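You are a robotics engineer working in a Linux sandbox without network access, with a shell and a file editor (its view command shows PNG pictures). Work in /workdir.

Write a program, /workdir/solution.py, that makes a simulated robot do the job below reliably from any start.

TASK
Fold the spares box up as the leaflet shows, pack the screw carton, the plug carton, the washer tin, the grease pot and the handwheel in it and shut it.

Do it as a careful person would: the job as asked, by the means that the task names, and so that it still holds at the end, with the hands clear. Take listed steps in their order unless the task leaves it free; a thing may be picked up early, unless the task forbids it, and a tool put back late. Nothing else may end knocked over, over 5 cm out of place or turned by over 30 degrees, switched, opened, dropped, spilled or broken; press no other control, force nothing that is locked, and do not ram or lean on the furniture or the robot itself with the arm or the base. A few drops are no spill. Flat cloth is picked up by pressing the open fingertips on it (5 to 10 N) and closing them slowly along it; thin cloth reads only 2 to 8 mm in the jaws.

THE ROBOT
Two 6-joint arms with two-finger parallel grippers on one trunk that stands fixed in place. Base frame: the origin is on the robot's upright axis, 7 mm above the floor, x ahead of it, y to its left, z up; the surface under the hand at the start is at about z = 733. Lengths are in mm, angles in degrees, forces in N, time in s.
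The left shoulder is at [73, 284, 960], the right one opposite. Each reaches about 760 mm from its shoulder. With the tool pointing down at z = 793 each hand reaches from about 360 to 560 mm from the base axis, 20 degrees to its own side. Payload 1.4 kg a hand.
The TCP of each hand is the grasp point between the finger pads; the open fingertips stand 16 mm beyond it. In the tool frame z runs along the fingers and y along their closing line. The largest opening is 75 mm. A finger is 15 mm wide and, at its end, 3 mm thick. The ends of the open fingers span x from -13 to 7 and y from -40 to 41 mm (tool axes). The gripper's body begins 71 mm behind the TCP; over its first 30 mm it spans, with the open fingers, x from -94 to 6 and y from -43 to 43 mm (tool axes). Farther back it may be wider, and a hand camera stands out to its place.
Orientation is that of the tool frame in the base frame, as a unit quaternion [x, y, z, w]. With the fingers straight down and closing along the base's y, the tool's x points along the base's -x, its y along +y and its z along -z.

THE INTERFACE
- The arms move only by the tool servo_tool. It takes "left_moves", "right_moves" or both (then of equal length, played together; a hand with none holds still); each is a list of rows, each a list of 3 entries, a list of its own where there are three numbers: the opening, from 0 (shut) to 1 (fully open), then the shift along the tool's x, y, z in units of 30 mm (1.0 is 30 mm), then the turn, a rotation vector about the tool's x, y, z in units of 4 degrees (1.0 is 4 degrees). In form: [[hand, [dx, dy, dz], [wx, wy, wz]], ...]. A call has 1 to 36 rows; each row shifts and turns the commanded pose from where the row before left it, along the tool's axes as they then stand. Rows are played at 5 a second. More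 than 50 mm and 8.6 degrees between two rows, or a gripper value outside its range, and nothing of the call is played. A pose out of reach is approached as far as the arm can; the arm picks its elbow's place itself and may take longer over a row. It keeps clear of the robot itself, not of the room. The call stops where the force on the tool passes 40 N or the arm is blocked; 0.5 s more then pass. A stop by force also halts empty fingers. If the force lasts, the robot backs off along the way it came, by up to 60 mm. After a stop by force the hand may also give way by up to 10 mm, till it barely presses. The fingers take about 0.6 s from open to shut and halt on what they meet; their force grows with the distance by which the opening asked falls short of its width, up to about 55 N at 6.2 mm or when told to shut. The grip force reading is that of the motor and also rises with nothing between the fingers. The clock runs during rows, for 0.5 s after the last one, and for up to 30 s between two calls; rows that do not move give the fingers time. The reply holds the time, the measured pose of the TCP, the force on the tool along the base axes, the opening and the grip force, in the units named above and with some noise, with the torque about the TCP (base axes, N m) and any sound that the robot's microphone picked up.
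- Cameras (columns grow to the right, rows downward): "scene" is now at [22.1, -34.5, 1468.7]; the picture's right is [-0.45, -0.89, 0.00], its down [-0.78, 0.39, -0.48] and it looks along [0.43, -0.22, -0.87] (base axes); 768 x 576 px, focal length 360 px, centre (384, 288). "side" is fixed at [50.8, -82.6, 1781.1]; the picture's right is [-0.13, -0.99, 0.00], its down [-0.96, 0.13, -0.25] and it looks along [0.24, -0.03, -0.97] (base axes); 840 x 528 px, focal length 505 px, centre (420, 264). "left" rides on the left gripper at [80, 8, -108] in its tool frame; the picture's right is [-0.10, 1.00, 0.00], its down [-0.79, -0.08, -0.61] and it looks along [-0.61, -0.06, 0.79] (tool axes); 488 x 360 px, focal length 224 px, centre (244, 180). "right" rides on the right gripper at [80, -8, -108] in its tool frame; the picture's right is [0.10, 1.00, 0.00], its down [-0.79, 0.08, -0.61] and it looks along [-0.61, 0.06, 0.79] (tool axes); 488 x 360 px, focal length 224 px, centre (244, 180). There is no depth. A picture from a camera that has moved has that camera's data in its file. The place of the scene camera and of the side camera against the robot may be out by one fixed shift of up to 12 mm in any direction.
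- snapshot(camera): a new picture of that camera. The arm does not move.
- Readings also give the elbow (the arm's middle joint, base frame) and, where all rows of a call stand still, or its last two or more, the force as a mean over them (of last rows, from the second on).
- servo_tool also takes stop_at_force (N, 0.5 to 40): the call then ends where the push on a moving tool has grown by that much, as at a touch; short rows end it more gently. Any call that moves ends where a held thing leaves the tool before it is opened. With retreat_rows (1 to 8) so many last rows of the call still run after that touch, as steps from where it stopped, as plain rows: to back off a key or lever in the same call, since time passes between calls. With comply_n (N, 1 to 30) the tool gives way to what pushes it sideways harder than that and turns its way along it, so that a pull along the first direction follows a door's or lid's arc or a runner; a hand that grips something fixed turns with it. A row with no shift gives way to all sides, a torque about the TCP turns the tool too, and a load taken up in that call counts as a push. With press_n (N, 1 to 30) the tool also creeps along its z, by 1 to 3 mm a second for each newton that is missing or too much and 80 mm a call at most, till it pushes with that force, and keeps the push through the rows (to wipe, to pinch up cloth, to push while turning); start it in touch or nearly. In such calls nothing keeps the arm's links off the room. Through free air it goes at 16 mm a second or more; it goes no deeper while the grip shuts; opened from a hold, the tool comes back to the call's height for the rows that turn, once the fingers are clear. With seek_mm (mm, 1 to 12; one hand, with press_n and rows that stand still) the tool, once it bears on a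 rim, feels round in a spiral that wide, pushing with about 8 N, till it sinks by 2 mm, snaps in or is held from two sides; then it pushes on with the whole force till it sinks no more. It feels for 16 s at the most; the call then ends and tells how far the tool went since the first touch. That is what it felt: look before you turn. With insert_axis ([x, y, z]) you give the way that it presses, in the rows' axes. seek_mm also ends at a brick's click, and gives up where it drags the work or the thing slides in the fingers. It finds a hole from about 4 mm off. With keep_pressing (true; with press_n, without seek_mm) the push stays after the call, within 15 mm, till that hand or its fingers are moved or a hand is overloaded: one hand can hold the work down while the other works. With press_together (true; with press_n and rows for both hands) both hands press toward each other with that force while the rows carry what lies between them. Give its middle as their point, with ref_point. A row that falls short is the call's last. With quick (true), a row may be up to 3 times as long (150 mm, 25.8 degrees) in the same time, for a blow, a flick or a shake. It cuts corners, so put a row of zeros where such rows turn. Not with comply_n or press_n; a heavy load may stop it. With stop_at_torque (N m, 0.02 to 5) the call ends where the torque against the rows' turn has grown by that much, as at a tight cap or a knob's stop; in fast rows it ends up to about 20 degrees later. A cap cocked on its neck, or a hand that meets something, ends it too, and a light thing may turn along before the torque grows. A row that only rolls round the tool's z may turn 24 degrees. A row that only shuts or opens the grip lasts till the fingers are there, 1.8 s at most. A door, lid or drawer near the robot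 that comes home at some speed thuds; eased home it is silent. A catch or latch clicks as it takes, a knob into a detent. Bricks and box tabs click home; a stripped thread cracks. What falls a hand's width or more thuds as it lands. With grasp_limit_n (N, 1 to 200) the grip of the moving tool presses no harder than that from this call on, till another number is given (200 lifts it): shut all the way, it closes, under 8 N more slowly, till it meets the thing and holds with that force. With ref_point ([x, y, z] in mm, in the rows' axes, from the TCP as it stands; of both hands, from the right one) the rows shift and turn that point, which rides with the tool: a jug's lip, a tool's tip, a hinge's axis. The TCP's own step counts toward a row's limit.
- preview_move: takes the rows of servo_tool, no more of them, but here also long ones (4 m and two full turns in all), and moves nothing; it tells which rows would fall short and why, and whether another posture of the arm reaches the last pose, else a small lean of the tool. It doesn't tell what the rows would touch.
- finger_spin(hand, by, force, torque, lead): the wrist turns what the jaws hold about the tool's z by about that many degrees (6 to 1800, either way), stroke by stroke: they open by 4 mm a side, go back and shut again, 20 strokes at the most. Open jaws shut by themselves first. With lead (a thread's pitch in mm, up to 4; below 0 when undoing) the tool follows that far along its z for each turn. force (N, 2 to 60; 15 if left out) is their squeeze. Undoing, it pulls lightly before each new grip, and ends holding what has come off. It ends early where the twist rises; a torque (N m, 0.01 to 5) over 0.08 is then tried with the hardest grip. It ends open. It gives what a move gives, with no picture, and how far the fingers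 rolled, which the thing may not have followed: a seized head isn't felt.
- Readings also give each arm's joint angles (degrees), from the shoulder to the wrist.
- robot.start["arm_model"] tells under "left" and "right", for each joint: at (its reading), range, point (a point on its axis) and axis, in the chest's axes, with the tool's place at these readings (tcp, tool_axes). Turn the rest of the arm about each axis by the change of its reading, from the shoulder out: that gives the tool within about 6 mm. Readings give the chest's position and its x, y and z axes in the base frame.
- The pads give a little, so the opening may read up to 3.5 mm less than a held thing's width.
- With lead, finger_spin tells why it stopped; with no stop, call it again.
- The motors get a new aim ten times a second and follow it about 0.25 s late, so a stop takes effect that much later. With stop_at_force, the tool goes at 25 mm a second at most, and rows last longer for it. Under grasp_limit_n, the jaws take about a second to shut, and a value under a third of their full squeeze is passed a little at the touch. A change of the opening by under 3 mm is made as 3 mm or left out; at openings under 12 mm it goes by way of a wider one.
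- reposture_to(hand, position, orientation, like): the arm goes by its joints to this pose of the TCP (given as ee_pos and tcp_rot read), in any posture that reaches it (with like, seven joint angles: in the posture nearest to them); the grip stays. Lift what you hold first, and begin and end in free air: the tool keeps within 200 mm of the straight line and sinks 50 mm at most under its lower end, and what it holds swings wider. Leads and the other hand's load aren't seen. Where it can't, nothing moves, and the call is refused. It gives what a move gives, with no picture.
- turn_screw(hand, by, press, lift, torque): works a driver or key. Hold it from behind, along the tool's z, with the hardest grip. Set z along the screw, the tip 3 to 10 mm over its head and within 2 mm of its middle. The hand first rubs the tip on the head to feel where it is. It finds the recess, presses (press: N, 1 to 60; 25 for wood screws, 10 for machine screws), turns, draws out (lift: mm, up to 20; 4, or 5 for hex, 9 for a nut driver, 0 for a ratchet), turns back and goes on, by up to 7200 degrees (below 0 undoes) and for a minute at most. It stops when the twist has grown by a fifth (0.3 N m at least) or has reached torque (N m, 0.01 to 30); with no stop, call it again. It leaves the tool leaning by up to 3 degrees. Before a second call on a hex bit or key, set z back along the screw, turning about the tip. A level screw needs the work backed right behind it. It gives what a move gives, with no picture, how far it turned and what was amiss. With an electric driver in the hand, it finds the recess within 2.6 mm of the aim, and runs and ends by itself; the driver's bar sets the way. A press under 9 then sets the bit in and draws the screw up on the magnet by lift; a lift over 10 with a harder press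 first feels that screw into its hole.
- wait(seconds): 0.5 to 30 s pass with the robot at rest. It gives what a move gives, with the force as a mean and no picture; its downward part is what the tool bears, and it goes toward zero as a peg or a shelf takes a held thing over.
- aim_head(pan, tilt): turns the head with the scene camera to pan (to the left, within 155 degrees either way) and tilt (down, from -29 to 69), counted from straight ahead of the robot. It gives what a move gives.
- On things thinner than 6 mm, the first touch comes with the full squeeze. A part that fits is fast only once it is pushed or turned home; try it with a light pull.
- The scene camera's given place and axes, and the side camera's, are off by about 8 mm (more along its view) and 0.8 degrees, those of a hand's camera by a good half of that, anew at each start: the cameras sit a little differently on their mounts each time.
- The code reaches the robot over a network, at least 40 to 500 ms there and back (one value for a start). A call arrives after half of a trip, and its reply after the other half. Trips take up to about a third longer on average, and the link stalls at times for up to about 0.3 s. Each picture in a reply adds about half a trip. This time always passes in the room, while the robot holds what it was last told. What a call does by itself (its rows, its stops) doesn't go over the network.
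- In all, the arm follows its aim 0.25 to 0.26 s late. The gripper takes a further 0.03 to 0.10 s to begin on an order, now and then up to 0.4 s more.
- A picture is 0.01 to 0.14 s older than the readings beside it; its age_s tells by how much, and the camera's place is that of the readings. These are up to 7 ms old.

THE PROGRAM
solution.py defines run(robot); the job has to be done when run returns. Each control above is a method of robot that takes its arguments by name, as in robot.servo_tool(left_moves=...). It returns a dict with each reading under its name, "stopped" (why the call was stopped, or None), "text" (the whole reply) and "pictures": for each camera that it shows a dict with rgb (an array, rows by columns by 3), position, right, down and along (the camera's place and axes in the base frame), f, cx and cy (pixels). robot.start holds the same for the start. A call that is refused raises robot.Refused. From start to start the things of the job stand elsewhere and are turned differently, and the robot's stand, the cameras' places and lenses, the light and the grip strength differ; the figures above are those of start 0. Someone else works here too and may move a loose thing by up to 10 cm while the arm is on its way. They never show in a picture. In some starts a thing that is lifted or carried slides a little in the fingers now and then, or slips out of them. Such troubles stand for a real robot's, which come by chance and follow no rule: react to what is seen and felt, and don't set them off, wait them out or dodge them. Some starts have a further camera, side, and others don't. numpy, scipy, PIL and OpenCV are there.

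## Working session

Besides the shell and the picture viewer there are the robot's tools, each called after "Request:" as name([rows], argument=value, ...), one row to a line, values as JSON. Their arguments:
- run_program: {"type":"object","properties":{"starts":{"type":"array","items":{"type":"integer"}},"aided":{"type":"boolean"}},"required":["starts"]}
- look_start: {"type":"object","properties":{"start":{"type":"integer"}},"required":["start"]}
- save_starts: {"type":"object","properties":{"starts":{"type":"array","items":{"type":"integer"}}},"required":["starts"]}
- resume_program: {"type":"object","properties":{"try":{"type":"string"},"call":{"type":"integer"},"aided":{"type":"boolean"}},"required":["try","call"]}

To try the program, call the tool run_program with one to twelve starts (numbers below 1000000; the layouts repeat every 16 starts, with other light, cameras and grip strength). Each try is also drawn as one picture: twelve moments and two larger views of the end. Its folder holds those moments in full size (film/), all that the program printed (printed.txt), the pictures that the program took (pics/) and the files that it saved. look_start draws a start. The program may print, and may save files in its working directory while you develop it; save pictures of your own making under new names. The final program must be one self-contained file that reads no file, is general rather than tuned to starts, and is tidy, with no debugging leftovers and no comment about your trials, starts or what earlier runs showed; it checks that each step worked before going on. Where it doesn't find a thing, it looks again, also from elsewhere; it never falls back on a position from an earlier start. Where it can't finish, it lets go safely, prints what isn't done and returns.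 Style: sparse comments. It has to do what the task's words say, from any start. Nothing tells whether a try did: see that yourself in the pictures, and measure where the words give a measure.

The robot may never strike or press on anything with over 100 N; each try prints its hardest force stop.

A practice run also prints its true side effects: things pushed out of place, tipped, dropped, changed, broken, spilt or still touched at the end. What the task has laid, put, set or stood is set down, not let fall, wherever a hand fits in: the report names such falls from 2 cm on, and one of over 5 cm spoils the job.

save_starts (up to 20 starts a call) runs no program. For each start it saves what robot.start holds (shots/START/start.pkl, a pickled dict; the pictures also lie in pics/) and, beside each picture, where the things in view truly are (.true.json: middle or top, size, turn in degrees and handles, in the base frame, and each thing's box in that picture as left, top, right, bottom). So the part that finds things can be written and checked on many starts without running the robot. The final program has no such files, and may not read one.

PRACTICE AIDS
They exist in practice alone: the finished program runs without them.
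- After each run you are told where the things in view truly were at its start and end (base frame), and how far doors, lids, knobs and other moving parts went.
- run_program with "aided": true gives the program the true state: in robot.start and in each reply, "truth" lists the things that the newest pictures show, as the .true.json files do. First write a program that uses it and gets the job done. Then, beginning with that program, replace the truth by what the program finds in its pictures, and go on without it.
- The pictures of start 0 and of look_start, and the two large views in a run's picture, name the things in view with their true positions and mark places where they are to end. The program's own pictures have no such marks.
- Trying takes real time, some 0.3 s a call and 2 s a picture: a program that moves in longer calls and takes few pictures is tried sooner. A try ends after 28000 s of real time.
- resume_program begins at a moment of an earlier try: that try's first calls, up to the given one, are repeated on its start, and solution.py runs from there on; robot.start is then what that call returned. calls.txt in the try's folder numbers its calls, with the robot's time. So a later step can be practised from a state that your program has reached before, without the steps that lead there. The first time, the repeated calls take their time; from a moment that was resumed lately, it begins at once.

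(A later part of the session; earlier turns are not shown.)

```bash
cd /workdir; ls; ls src dev; wc -l src/*.py; cat src/mk.sh; ls runs | tail -5; ls runs/039_start12 runs/039_start12/film
```

```text
dev
pics
runs
shots
solution.py
src
start0
v
dev:
P.py
S.py
c12.txt
cal_fit.pkl
dry.py
e1.py
e_lift.py
g1.py
g2.py
g3.py
guard.pkl
guard2.pkl
kin.py
lib0.py
mont.py
rig0.py
show.sh
t1.py
t10.py
t2.py
t3.py
t4.py
t5.py
t6.py
t7.py
t8.py
t8b.py
t9.py
u1.pkl
u1.py
u2.py
u3.py
u4.py
ut.py
v1.py
v2.py
v3.py
v4.py
vis0.py
w1.py

src:
a_kin.py
b_box.py
c_rig.py
d_see.py
e_job.py
mk.sh
old_job.py
x1.py
x2.py
x3.py
x4.py
x5.py
x6.py
x7.py
x8.py
x_lib.py
x_practice.py
  159 src/a_kin.py
   76 src/b_box.py
  305 src/c_rig.py
  418 src/d_see.py
  197 src/e_job.py
  154 src/old_job.py
   73 src/x1.py
   28 src/x2.py
   34 src/x3.py
   86 src/x4.py
    9 src/x5.py
   24 src/x6.py
    9 src/x7.py
   22 src/x8.py
   18 src/x_lib.py
  111 src/x_practice.py
 1723 total
# usage: mk.sh experiment.py [state.pkl]
cd /workdir/src; cat a_kin.py b_box.py c_rig.py d_see.py e_job.py x_practice.py $1 > ../solution.py
python3 -c "
import sys,zlib,base64
print('STATE =',repr(base64.b85encode(zlib.compress(open('/workdir/runs/'+sys.argv[1],'rb').read())) if len(sys.argv)>1 else None))" $2 >> ../solution.py
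python3 -m py_compile ../solution.py; rm -rf ../__pycache__
035_start12
036_start12
037_start12
038_start12
039_start12
runs/039_start12:
calls.txt
drag.pkl
film
film.png
gauge.pkl
pics
printed.txt
solution.py

runs/039_start12/film:
00_120s.png
01_132s.png
02_151s.png
03_168s.png
04_183s.png
05_198s.png
06_205s.png
07_227s.png
08_253s.png
09_273s.png
10_300s.png
11_309s.png
```

```bash
cd /workdir/src; cat a_kin.py b_box.py c_rig.py
```

```text
"""Folds the spares box, packs the five spares in it and shuts it. Lengths in mm, angles in degrees."""
from contextlib import contextmanager, suppress
from itertools import product

import cv2
import numpy as np
from scipy.ndimage import map_coordinates
from scipy.optimize import least_squares
from scipy.sparse.csgraph import dijkstra
from scipy.spatial.transform import Rotation as Rot


class Failed(Exception):
    """A step could not be done."""


# ---------------------------------------------------------------- kinematics

HANDS = ("left", "right")
SIDE = {"left": 1.0, "right": -1.0}
OTHER = {"left": "right", "right": "left"}
X, Y, Z = np.eye(3)
DOWN = np.diag([-1.0, 1.0, -1.0])
TIP = 16.0 * Z
OPEN = 75.0
Q_LOW = np.array([-148.0, -88, 20, -88, 2, -118])
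Q_HIGH = np.array([173.0, 118, 175, 88, 178, 118])


def unit(v):
    return v / np.maximum(np.linalg.norm(v, axis=-1, keepdims=True), 1e-9)


def rot(axis, deg):
    x, y, z = axis
    K, angle = np.array([[0, -z, y], [z, 0, -x], [-y, x, 0]]), np.radians(deg)[..., None, None]
    return np.eye(3) + np.sin(angle) * K + (1 - np.cos(angle)) * (K @ K)


def turned(vector):
    return Rot.from_rotvec(vector, degrees=True).as_matrix()


def heading(deg):
    return np.array([np.cos(np.radians(deg)), np.sin(np.radians(deg)), 0.0])


def bearing(v):
    return np.degrees(np.arctan2(v[1], v[0]))


def wrap(deg, period=360.0):
    return (deg + period / 2) % period - period / 2


def leaning(yaw, toward=0.0, lean=0.0):
    """The tool down and turned by yaw, its fingers then swung toward a bearing."""
    return rot(heading(toward - 90), lean) @ rot(Z, yaw) @ DOWN


def ik(hand, p, R):
    """Joint angles for poses of the TCP; the elbow's is out of range where the arm is too short."""
    s = SIDE[hand]
    w = p - 166.2 * R[..., 2] - 44.0 * R[..., 0] - (60.0, 300.0 * s, 960.0)
    pan = np.arctan2(w[..., 1], w[..., 0])
    L = rot(Z, -np.degrees(pan)) @ R
    swing = np.arcsin(np.clip(L[..., 1, 2], -1, 1))
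    dip = np.pi / 2 - np.arctan2(L[..., 0, 2], -L[..., 2, 2])
    roll = np.arctan2(L[..., 1, 0], L[..., 1, 1])
    r = np.hypot(w[..., 0], w[..., 1]) - 20.0 - 74.0 * np.cos(dip)
    h = w[..., 2] + 74.0 * np.sin(dip)
    upper, fore, kink = 264.0, np.hypot(245.0, 60.0), np.arctan2(60.0, 245.0)
    stretch = (r * r + h * h - upper ** 2 - fore ** 2) / (2 * upper * fore)
    bend = np.arccos(np.clip(stretch, -1, 1))
    q2 = np.arctan2(r, h) - np.arctan2(fore * np.sin(bend), upper + fore * np.cos(bend))
    q3 = bend + kink - np.maximum(stretch - 1, 0)
    return np.degrees(np.stack([-s * pan, q2, q3, dip - q2 - q3 + np.pi / 2, np.pi / 2 + s * swing, -s * roll], -1))


def frames(hand, q):
    """Points on the six joint axes, the axes, and the pose of the TCP."""
    s = SIDE[hand]
    R = rot(Z, -s * q[..., 0])
    points = [0 * R[..., 0] + (60.0, 300.0 * s, 960.0)]
    axes = [-s * R[..., 2]] + [R[..., 1]] * 3
    for link, turn in (((20.0, 0, 0), q[..., 1]), ((0, 0, 264.0), q[..., 2] - 90), ((245.0, 0, 60.0), q[..., 3])):
        points.append(points[-1] + R @ link)
        R = R @ rot(Y, turn)
    points += [points[-1] + 74.0 * R[..., 0]] * 2
    axes.append(s * R[..., 2])
    R = R @ rot(Z, s * (q[..., 4] - 90))
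    axes.append(-s * R[..., 0])
    R = R @ rot(X, -s * q[..., 5]) @ np.array([[0, 0, 1.0], [0, 1, 0], [-1, 0, 0]])
    return np.stack(points, -2), np.stack(axes, -2), points[-1] + R @ (44.0, 0, 166.2), R


def sag(hand, q):
    """How far the links' weight bends the arm beyond its readings."""
    points, axes, p, R = frames(hand, q)
    centres = np.concatenate([(points[..., 1:4, :] + points[..., 2:5, :]) / 2, (p + R @ (-44, 0, -120))[..., None, :]], -2)
    levers = np.cross(centres[..., None, :, :] - points[..., None, :], axes[..., None, :])[..., 2]
    borne = np.arange(6)[:, None] < (2, 3, 4, 6)
    return (levers * borne) @ (1.4, 1.0, 0.45, 1.0) * np.array([0, 1, 1, 8, 8, 8]) / 1000


# Balls (x, y, z, radius) in the tool frame that cover a finger, and the gripper with its camera.
FINGER_BALLS = np.array([(1, 1.5, 11, 5), (0, 3, 0, 6), (-11, 3, 0, 6), (-2, 5, -16, 8), (-20, 5, -16, 8),
                         (-4, 8, -34, 10), (-30, 8, -34, 10), (-2, 14, -54, 12), (-34, 14, -62, 13),
                         (-59, 9, -51, 14), (-85, 15, -62, 12)], float)
BODY_BALLS = np.array([(x, y, -83, 14 if y else 19) for x in (-10, -44, -79) for y in (-30, 0, 30)]
                      + [(-44, 0, -115, 32), (-43, 0, -160, 34), (10, 8, -116, 12), (46, 8, -118, 16), (85, 8, -121, 18)], float)
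PADS = 14


def arm_balls(hand, q, width, shift=0 * Z):
    """Centres and radii of the balls that cover an arm in each posture; the first PADS are the fingers' ends."""
    points, axes, p, R = frames(hand, q)
    fingers = np.repeat(FINGER_BALLS, 2, 0)
    sign = np.resize([1.0, -1.0], len(fingers))
    fingers[:, 1] *= sign
    tool = np.vstack([fingers, BODY_BALLS * (1, SIDE[hand], 1, 1)])
    spread = np.r_[sign, np.zeros(len(BODY_BALLS))] * np.reshape(width, (-1, 1)) / 2
    centres = [p[:, None] + (tool[:, :3] + shift + spread[..., None] * Y) @ R.transpose(0, 2, 1)]
    links = [(points[:, 4] + SIDE[hand] * axes[:, 4] * d, 37) for d in (22, 70)]
    links += [(points[:, 3], 46), ((points[:, 3] + points[:, 4]) / 2 + SIDE[hand] * axes[:, 4] * 55, 30)]
    links += [(points[:, 3] + (points[:, 2] - points[:, 3]) * t, 34 + 12 * t) for t in np.linspace(0.15, 1, 7)]
    links += [(points[:, 2] + (points[:, 1] - points[:, 2]) * t, 42) for t in (0.15, 0.3, 0.45, 0.6)]
    centres += [c[:, None] for c, _ in links]
    return np.concatenate(centres, 1), np.r_[tool[:, 3], [r for _, r in links]]


def block(origin, axes, low, high):
    low, high = np.minimum(low, high), np.maximum(low, high)
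    return origin + axes @ (low + high) / 2, axes, (high - low) / 2


def block_gaps(centres, radii, blocks):
    """Each ball's gap to the nearest block, as far as it is under 80."""
    radii = np.broadcast_to(radii, centres.shape[:-1])
    gaps, heights = np.full(radii.shape, 80.0), centres[..., 2] - radii
    for middle, axes, half in blocks:
        near = heights - gaps < middle[2] + np.abs(axes[2]) @ half
        d = np.abs((centres[near] - middle) @ axes) - half
        out = np.maximum(d, 0)
        deep = np.maximum(np.maximum(d[:, 0], d[:, 1]), d[:, 2])
        gaps[near] = np.minimum(gaps[near], np.sqrt(np.einsum("ni,ni->n", out, out)) + np.minimum(deep, 0) - radii[near])
    return gaps


def ball_gaps(a, b, radii):
    """The gap between two arms for each pair of their postures."""
    u, v = a.reshape(-1, 3), b.reshape(-1, 3)
    d = np.sqrt(np.maximum((u * u).sum(1)[:, None] + (v * v).sum(1) - 2 * u @ v.T, 0))
    return ((d.reshape(len(a), len(radii), len(b), len(radii)) - radii).min(3) - radii[:, None]).min(1)


TRUNK = [block(0 * Z, np.eye(3), low, high) for low, high in (
    ((-65, -410, 792), (164, 410, 856)), ((-70, -45, 0), (45, 45, 1500)),
    ((-20, 225, 850), (125, 375, 1050)), ((-20, -225, 850), (125, -375, 1050)))]

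# ---------------------------------------------------------------- the box

CARD = 3.0


def blank_panels():
    """For each panel: its parent, a point of its crease, the way out from the parent and its outline when flat."""
    def band(x0, y0, x1, y1):
        return [(-x0, y0), (x0, y0), (x1, y1), (-x1, y1)]

    panels = {
        "base": (None, (0, 0), 0, band(101.5, -91.5, 101.5, 91.5)),
        "front wall": ("base", (0, -91.5), -90, band(101.5, -91.5, 101.5, -140.8)),
        "wall top": ("front wall", (0, -140.8), -90, band(97, -140.8, 97, -147.4)),
        "inner wall": ("wall top", (0, -147.4), -90, band(97, -147.4, 97, -192)),
        "back wall": ("base", (0, 91.5), 90, band(101.5, 91.5, 101.5, 140.5)),
        "lid": ("back wall", (0, 140.5), 90, band(96.5, 140.5, 96.5, 315.5)),
        "lid flap": ("lid", (0, 315.5), 90, band(92, 315.5, 80, 357.5)),
    }
    for name, s in (("left", -1), ("right", 1)):
        def mirrored(points, t=1):
            return [(s * x, t * y) for x, y in points]

        panels[name + " side"] = ("base", (101.5 * s, 0), 90 - 90 * s, mirrored([(101.5, -88), (150.5, -88), (150.5, 88), (101.5, 88)]))
        panels[name + " lid wing"] = ("lid", (96.5 * s, 228), 90 - 90 * s, mirrored(
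            [(96.5, 146), (111, 155), (123, 167), (132, 180.5), (138, 194), (138, 295.5), (96.5, 309.5)]))
        for end, t in (("front", -1), ("back", 1)):
            panels[f"{name} {end} ear"] = (name + " side", (126.5 * s, 88 * t), 90 * t, mirrored(
                [(104, 88), (148.6, 88), (148.6, 127), (139, 146), (104, 146)], t))
    return {name: (parent, np.array([*at, CARD / 2]), way, np.c_[outline, np.full(len(outline), CARD / 2)])
            for name, (parent, at, way, outline) in panels.items()}


PANELS = blank_panels()


class Box:
    """The place of the box and the angles of its creases. Its x points to the right side, its y to the back."""

    def __init__(self, centre, yaw, angles=None):
        self.centre, self.yaw, self.axes = np.array(centre, float), yaw, rot(Z, yaw)
        self.angles = dict(angles or dict.fromkeys(PANELS, 0.0))

    def moved(self, centre, yaw):
        return Box(centre, yaw, self.angles)

    def folded(self, angles):
        return Box(self.centre, self.yaw, {**self.angles, **angles})

    def at(self, x, y, z):
        return self.centre + self.axes @ (x, y, z)

    def pose(self, name):
        """Shift and turn that take a panel from the flat drawing to where it is."""
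        parent, pivot, way, _ = PANELS[name]
        if parent is None:
            return self.centre, self.axes
        o, M = self.pose(parent)
        turn = rot(heading(way - 90), self.angles[name])
        return o + M @ (pivot - turn @ pivot), M @ turn

    def crease(self, name):
        """A crease's middle and axes: x out of the parent panel, y along the crease, z to the inside of the box."""
        parent, pivot, way, _ = PANELS[name]
        o, M = self.pose(parent)
        return o + M @ pivot, M @ rot(Z, way)

    def outline(self, name):
        o, M = self.pose(name)
        return o + PANELS[name][3] @ M.T

    def blocks(self, without=()):
        return [block(*self.pose(name), flat.min(0) - Z * CARD / 2, flat.max(0) + Z * CARD / 2)
                for name, (_, _, _, flat) in PANELS.items() if name not in without]


# ---------------------------------------------------------------- moving the arms

LAG = np.array([0.28, 0.68, 0.5, 0.45, 0.45, 0.43])
BACKLASH = np.array([0.15, 0.03, 0.02, 0.02, 0.06, 0.05])
STIFFNESS = np.array([80, 80, 80, 10, 10, 10]) * 1e3
FLEX = np.array([0.4, 0.45, 0.05])
HOME = np.array([0.0, -8.0, 118.0, 70.0, 90.0, 0.0])
RADII = arm_balls("left", HOME[None], 0)[1]
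BULK = [22, 24, 28, 30, 31, 32, 35, 36, 37, 38]


class Step:
    """A waypoint: the tool's point `at` comes to p, turned as R, and pushes there with the force `push`."""

    def __init__(self, p, R, width, at=TIP, push=0 * Z, speed=60.0, hold=0):
        self.p, self.R, self.width, self.at, self.push, self.speed, self.hold = p, R, width, at, push, speed, hold

    def but(self, **changes):
        return Step(**{**vars(self), **changes})


class Option:
    """One way for a hand to do something, given by its key steps."""

    def __init__(self, hand, steps, cost=0.0, way=None):
        self.hand, self.steps, self.cost, self.way = hand, steps, cost, way
        self.merit, self.balls = -np.inf, None


class Build:
    """How an arm differs from its drawing: in its joints' zeros and play, at its shoulder and at its tool."""

    def __init__(self, hand, errors):
        zeros, play, shift, tilt, self.tool = np.split(errors, (6, 12, 15, 17))
        shoulder = np.array([60.0, 300.0 * SIDE[hand], 960.0])
        self.hand, self.offsets, self.tilt = hand, zeros + play, turned([*tilt, 0])
        self.shift = shift + shoulder - self.tilt @ shoulder

    def angles(self, q):
        return q + self.offsets + sag(self.hand, q + self.offsets)

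    def pose(self, q):
        p, R = frames(self.hand, self.angles(q))[2:]
        return (p + R @ self.tool) @ self.tilt.T + self.shift, self.tilt @ R

    def joints(self, p, R):
        R = self.tilt.T @ R
        q = ik(self.hand, (p - self.shift) @ self.tilt - R @ self.tool, R)
        return q - self.offsets - sag(self.hand, q)

    def balls(self, q, width):
        centres, radii = arm_balls(self.hand, self.angles(q), width, self.tool)
        return centres @ self.tilt.T + self.shift, radii


class Arm:
    """One arm: its readings and what it has been told."""

    def __init__(self, name, reply):
        self.name = name
        self.build, self.doubt = Build(name, np.zeros(20)), 30.0
        self.read(reply)
        self.width = self.opening
        self.rebase()

    def read(self, reply):
        self.q = ik(self.name, np.array(reply[self.name + "_ee_pos"]), Rot.from_quat(reply[self.name + "_tcp_rot"]).as_matrix())
        self.opening = reply[self.name + "_opening"]
        self.force = np.array(reply.get(self.name + "_mean force", reply[self.name + "_ft_force"]))

    def rebase(self):
        self.aim, self.told = self.q, self.q
        self.push, self.lead = np.zeros(3), np.zeros(6)

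    def posture(self):
        return self.q - BACKLASH * self.lead / LAG

    def pose(self, q=None, at=0 * Z):
        p, R = self.build.pose(self.posture() if q is None else q)
        return p + R @ at, R

    def reached(self, step):
        """Where a step's point truly is: under a push the hand also bends in a way that isn't read."""
        p, R = self.pose(at=step.at)
        return p - R @ (FLEX * (step.push @ R))

    def joints(self, p, R):
        return self.build.joints(p, R)

    def strain(self, q, at, push):
        """How far the soft joints must be told beyond q to push with this force."""
        points, axes, p, R = frames(self.name, q + self.build.offsets)
        levers = np.cross(axes, (p + np.einsum("...ij,...j", R, at))[..., None, :] - points)
        return np.degrees(np.einsum("...ij,...j", levers, push) / STIFFNESS)

    def rows(self, steps):
        """The steps as (aim, told, opening) for each fifth of a second."""
        rows = []
        for step in steps:
            p0, R0 = self.pose(self.aim, step.at)
            turn = Rot.from_matrix(R0.T @ step.R).as_rotvec(degrees=True)
            goal = self.joints(step.p - step.R @ step.at, step.R)
            n = 1 + int(max(np.linalg.norm(step.p - p0) * 5 / step.speed, np.linalg.norm(turn) / 5,
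                            np.abs(goal - self.aim).max() / 5, np.linalg.norm(step.push - self.push) / 4))
            t = np.arange(1, n + 1) / n
            R = R0 @ turned(np.outer(t, turn))
            aims = self.joints(p0 + np.outer(t, step.p - p0) - R @ step.at, R)
            strains = self.strain(aims, step.at, self.push + np.outer(t, step.push - self.push))
            self.push, self.width = step.push, step.width
            rows += self.follow(aims, strains)
            rows += rows[-1:] * step.hold
        return rows

    def follow(self, aims, strains):
        rows = []
        for aim, strain in zip(aims, strains):
            self.lead = np.clip(self.lead + 2.0 * (aim - self.aim), -LAG, LAG)
            self.aim = aim
            rows.append((np.clip(aim + self.lead + strain, Q_LOW, Q_HIGH), self.width))
        return rows


class Rig:
    """Both arms and what stands round them."""

    def __init__(self, robot):
        self.robot = robot
        self.arms = {hand: Arm(hand, robot.start) for hand in HANDS}
        self.box, self.bench, self.walls, self.spares = None, [], [], {}
        self.heard = ""

    def play(self, hand, rows, **options):
        arm = self.arms[hand]
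        moves = []
        for told, width in rows:
            for parts in range(1, 40):
                p, R = frames(hand, np.linspace(arm.told, told, parts + 1))[2:]
                shifts = np.einsum("nji,nj->ni", R[:-1], np.diff(p, axis=0)) / 30
                turns = Rot.from_matrix(R[:-1].transpose(0, 2, 1) @ R[1:]).as_rotvec(degrees=True) / 4
                if np.linalg.norm(shifts, axis=1).max() < 1.5 and np.linalg.norm(turns, axis=1).max() < 2.1:
                    break
            moves += [[min(width / OPEN, 1.0), s.tolist(), t.tolist()] for s, t in zip(shifts, turns)]
            arm.told = told
        for k in range(0, len(moves), 36):
            reply = self.robot.servo_tool(**{hand + "_moves": moves[k:k + 36]}, **options)
            self.heard += reply["text"]
            for each in self.arms.values():
                each.read(reply)
            trouble = reply["stopped"] or [reply[key] for key in reply if "out of reach" in key]
            if trouble:
                arm.rebase()
                if "left the tool" in trouble:
                    return self.play(hand, rows[-1:] * 3, **options)
                raise Failed(f"the {hand} arm was stopped: {trouble}")

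    def move(self, hand, steps, grip=None):
        self.play(hand, self.arms[hand].rows(steps), **({"grasp_limit_n": grip} if grip else {}))

    def room(self, hand, aims, told, widths, touching=(), box=None):
        """The room that is left in each posture beyond what is needed, and its balls, as told and as they truly lie.

        The fingers' ends may touch the things that are named."""
        arm, box = self.arms[hand], box or self.box
        true, radii = arm.build.balls(aims, widths)
        balls = arm_balls(hand, told, widths)[0]
        room = 4 * (np.minimum(np.minimum(aims, told) - Q_LOW, Q_HIGH - np.maximum(aims, told)).min(1) - 2)
        every = self.bench + (box.blocks() if box else []) + [spare.block() for spare in self.spares.values()]
        others = (self.bench * ("bench" not in touching) + (box.blocks(touching) if box else [])
                  + [spare.block() for name, spare in self.spares.items() if name not in touching])
        for centres, part, blocks, needed, weight in (
                (balls, slice(-11), TRUNK, 6, 1), (true, slice(None), self.walls, 12 + arm.doubt, 1),
                (true, slice(PADS, -11), every, 5 + arm.doubt, 1.5), (true, slice(PADS), others, 1 + arm.doubt, 3)):
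            live = room > -25
            gaps = block_gaps(centres[live, part], radii[part], blocks)
            room[live] = np.minimum(room[live], weight * (gaps.min(1) - needed))
        return room, np.stack([balls, true], 1)

    def apart(self, hand, balls):
        """The room to spare between postures of one arm and the other arm as it stands."""
        other = self.arms[OTHER[hand]]
        told, true = arm_balls(other.name, other.told[None], other.width)[0], other.build.balls(other.q[None], other.width)[0]
        return arm_gaps(balls, np.stack([told, true], 1)[None])[:, 0]

    def rate(self, options, touching=(), box=None, alone=True):
        """Those of the options, each of as many steps, that can be carried out: the best first."""
        rated = []
        for hand, arm in self.arms.items():
            own = [option for option in options if option.hand == hand]
            if not own:
                continue
            p, R, width, at, push = (np.array([[getattr(step, key) for step in option.steps] for option in own])
                                     for key in ("p", "R", "width", "at", "push"))
            aims = arm.joints(p - np.einsum("...ij,...j", R, at), R)
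            kept = np.flatnonzero(((aims > Q_LOW) & (aims < Q_HIGH)).all((1, 2)) & (np.ptp(aims, axis=1).max(1) < 130))
            aims, width, at, push = aims[kept], width[kept], at[kept], push[kept]
            told = aims + arm.strain(aims, at, push)
            room, balls = self.room(hand, aims.reshape(-1, 6), told.reshape(-1, 6), width.ravel(), touching, box)
            for k, least, own_balls in zip(kept, room.reshape(width.shape).min(1), balls.reshape(width.shape + balls.shape[1:])):
                if least > -2 and not alone:
                    least = min(least, self.apart(hand, own_balls).min())
                if least > -2:
                    own[k].merit, own[k].balls = merit(least) - own[k].cost, own_balls
                    rated.append(own[k])
        return sorted(rated, key=lambda option: -option.merit)

    def choose(self, options, touching=(), box=None, alone=True):
        rated = self.rate(options, touching, box, alone)
        if not rated:
            raise Failed("no hand can get there")
        return rated[0]

    def pair(self, works, holds):
        """The best of the rated options for a hand that works and one that holds against it, and their merit."""
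        best, top = None, -np.inf
        for hand in HANDS:
            own = [option for option in holds if option.hand != hand][:600]
            if not own:
                continue
            merits, spots, balls = map(np.array, zip(*((hold.merit, hold.steps[1].p, hold.balls[1:]) for hold in own)))
            for work in [option for option in works if option.hand == hand][:30]:
                hardest = max(work.steps, key=lambda step: np.hypot(*step.push[:2]))
                totals = work.merit + merits - np.abs(np.cross(spots - hardest.p, hardest.push)[:, 2]) / 70
                left = np.flatnonzero(totals > top)
                bounds = totals[left] + merit(arm_gaps(work.balls, balls[left], BULK).min(0))
                for bound, k in sorted(zip(bounds, left), reverse=True):
                    if bound <= top:
                        break
                    total = totals[k] + merit(arm_gaps(work.balls, balls[k:k + 1]).min())
                    if total > top:
                        best, top = (work, own[k]), total
        if best is None:
            raise Failed("the two hands cannot get there together")
        return *best, top

    def route(self, hand, goal, width):
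        """Joint angles along a free way to the goal, or None."""
        arm = self.arms[hand]

        def room(aims):
            left, balls = self.room(hand, aims, aims, max(width, arm.opening))
            return np.minimum(left - 8, self.apart(hand, balls))

        def line(a, b):
            far = np.linalg.norm(arm.pose(a)[0] - arm.pose(b)[0])
            return np.linspace(a, b, 2 + int(max(np.abs(b - a).max() / 3.5, far / 14)))[1:]

        ends = np.array([arm.aim, goal])
        p, R = arm.pose(ends)
        rng = np.random.default_rng(0)
        nodes = [ends, HOME[None]] + [arm.joints(p + Z * up, R) for up in (30, 70, 130)]
        nodes += [arm.joints(p + rng.normal((0, 0, 60), 50), R) for _ in range(15)]
        nodes += [rng.dirichlet((1, 1, 0.5), 60) @ np.vstack([ends, HOME]) + rng.normal(0, 14, (60, 6))]
        nodes = np.vstack(nodes)
        free = room(nodes)
        keep = np.r_[True, True, free[2:] > 0]
        nodes, slack = nodes[keep], np.minimum(free[keep] - 2, 0)
        cost = np.linalg.norm((nodes[:, None] - nodes) * (1, 1, 1, 0.6, 0.6, 0.3), axis=2) + 8
        checked = set()
        for _ in range(250):
            before = dijkstra(cost, indices=1, return_predecessors=True)[1]
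            if before[0] < 0:
                break
            way = [0]
            while way[-1] != 1:
                way.append(before[way[-1]])
            for a, b in zip(way, way[1:]):
                aims = line(nodes[a], nodes[b])
                k = np.arange(1, len(aims) + 1)
                if (a, b) not in checked and (room(aims) < np.minimum(np.minimum(slack[a] + k, slack[b] + len(k) - k), 0)).any():
                    cost[a, b] = cost[b, a] = 0
                    break
                checked.add((a, b))
            else:
                return np.vstack([line(nodes[a], nodes[b])[::-2][::-1] for a, b in zip(way, way[1:])])
        return None

    def go(self, hand, goal, width):
        aims = self.route(hand, goal, width)
        if aims is None:
            raise Failed(f"there is no free way for the {hand} arm")
        self.arms[hand].width = width
        self.play(hand, self.arms[hand].follow(aims, 0 * aims))

    def travel(self, hand, step):
        self.go(hand, self.arms[hand].joints(step.p - step.R @ step.at, step.R), step.width)

    def park(self, hand):
        aims = np.array([[pan, *HOME[1:]] for pan in (-45, -25, -5)])
        aim = aims[np.argmax(np.minimum(self.room(hand, aims, aims, OPEN)[0], 30))]
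        if np.abs(self.arms[hand].aim - aim).max() > 2:
            self.go(hand, aim, self.arms[hand].width)


def arm_gaps(a, b, part=slice(None)):
    """The room between each posture a of one arm and each series of postures b of the other.

    It is the least of that as they are told, as they lie, and if the first slips to where it is told."""
    flat = b.reshape(-1, *b.shape[2:])
    gaps = [ball_gaps(a[:, i, part], flat[:, k, part], RADII[part]) - needed for i, k, needed in ((0, 0, 10), (1, 1, 12), (0, 1, 8))]
    return np.reshape(gaps, (3, len(a), *b.shape[:2])).min((0, 3))


def merit(room):
    return np.where(room > -2, -25 * np.exp(-room / 14), -np.inf)
```

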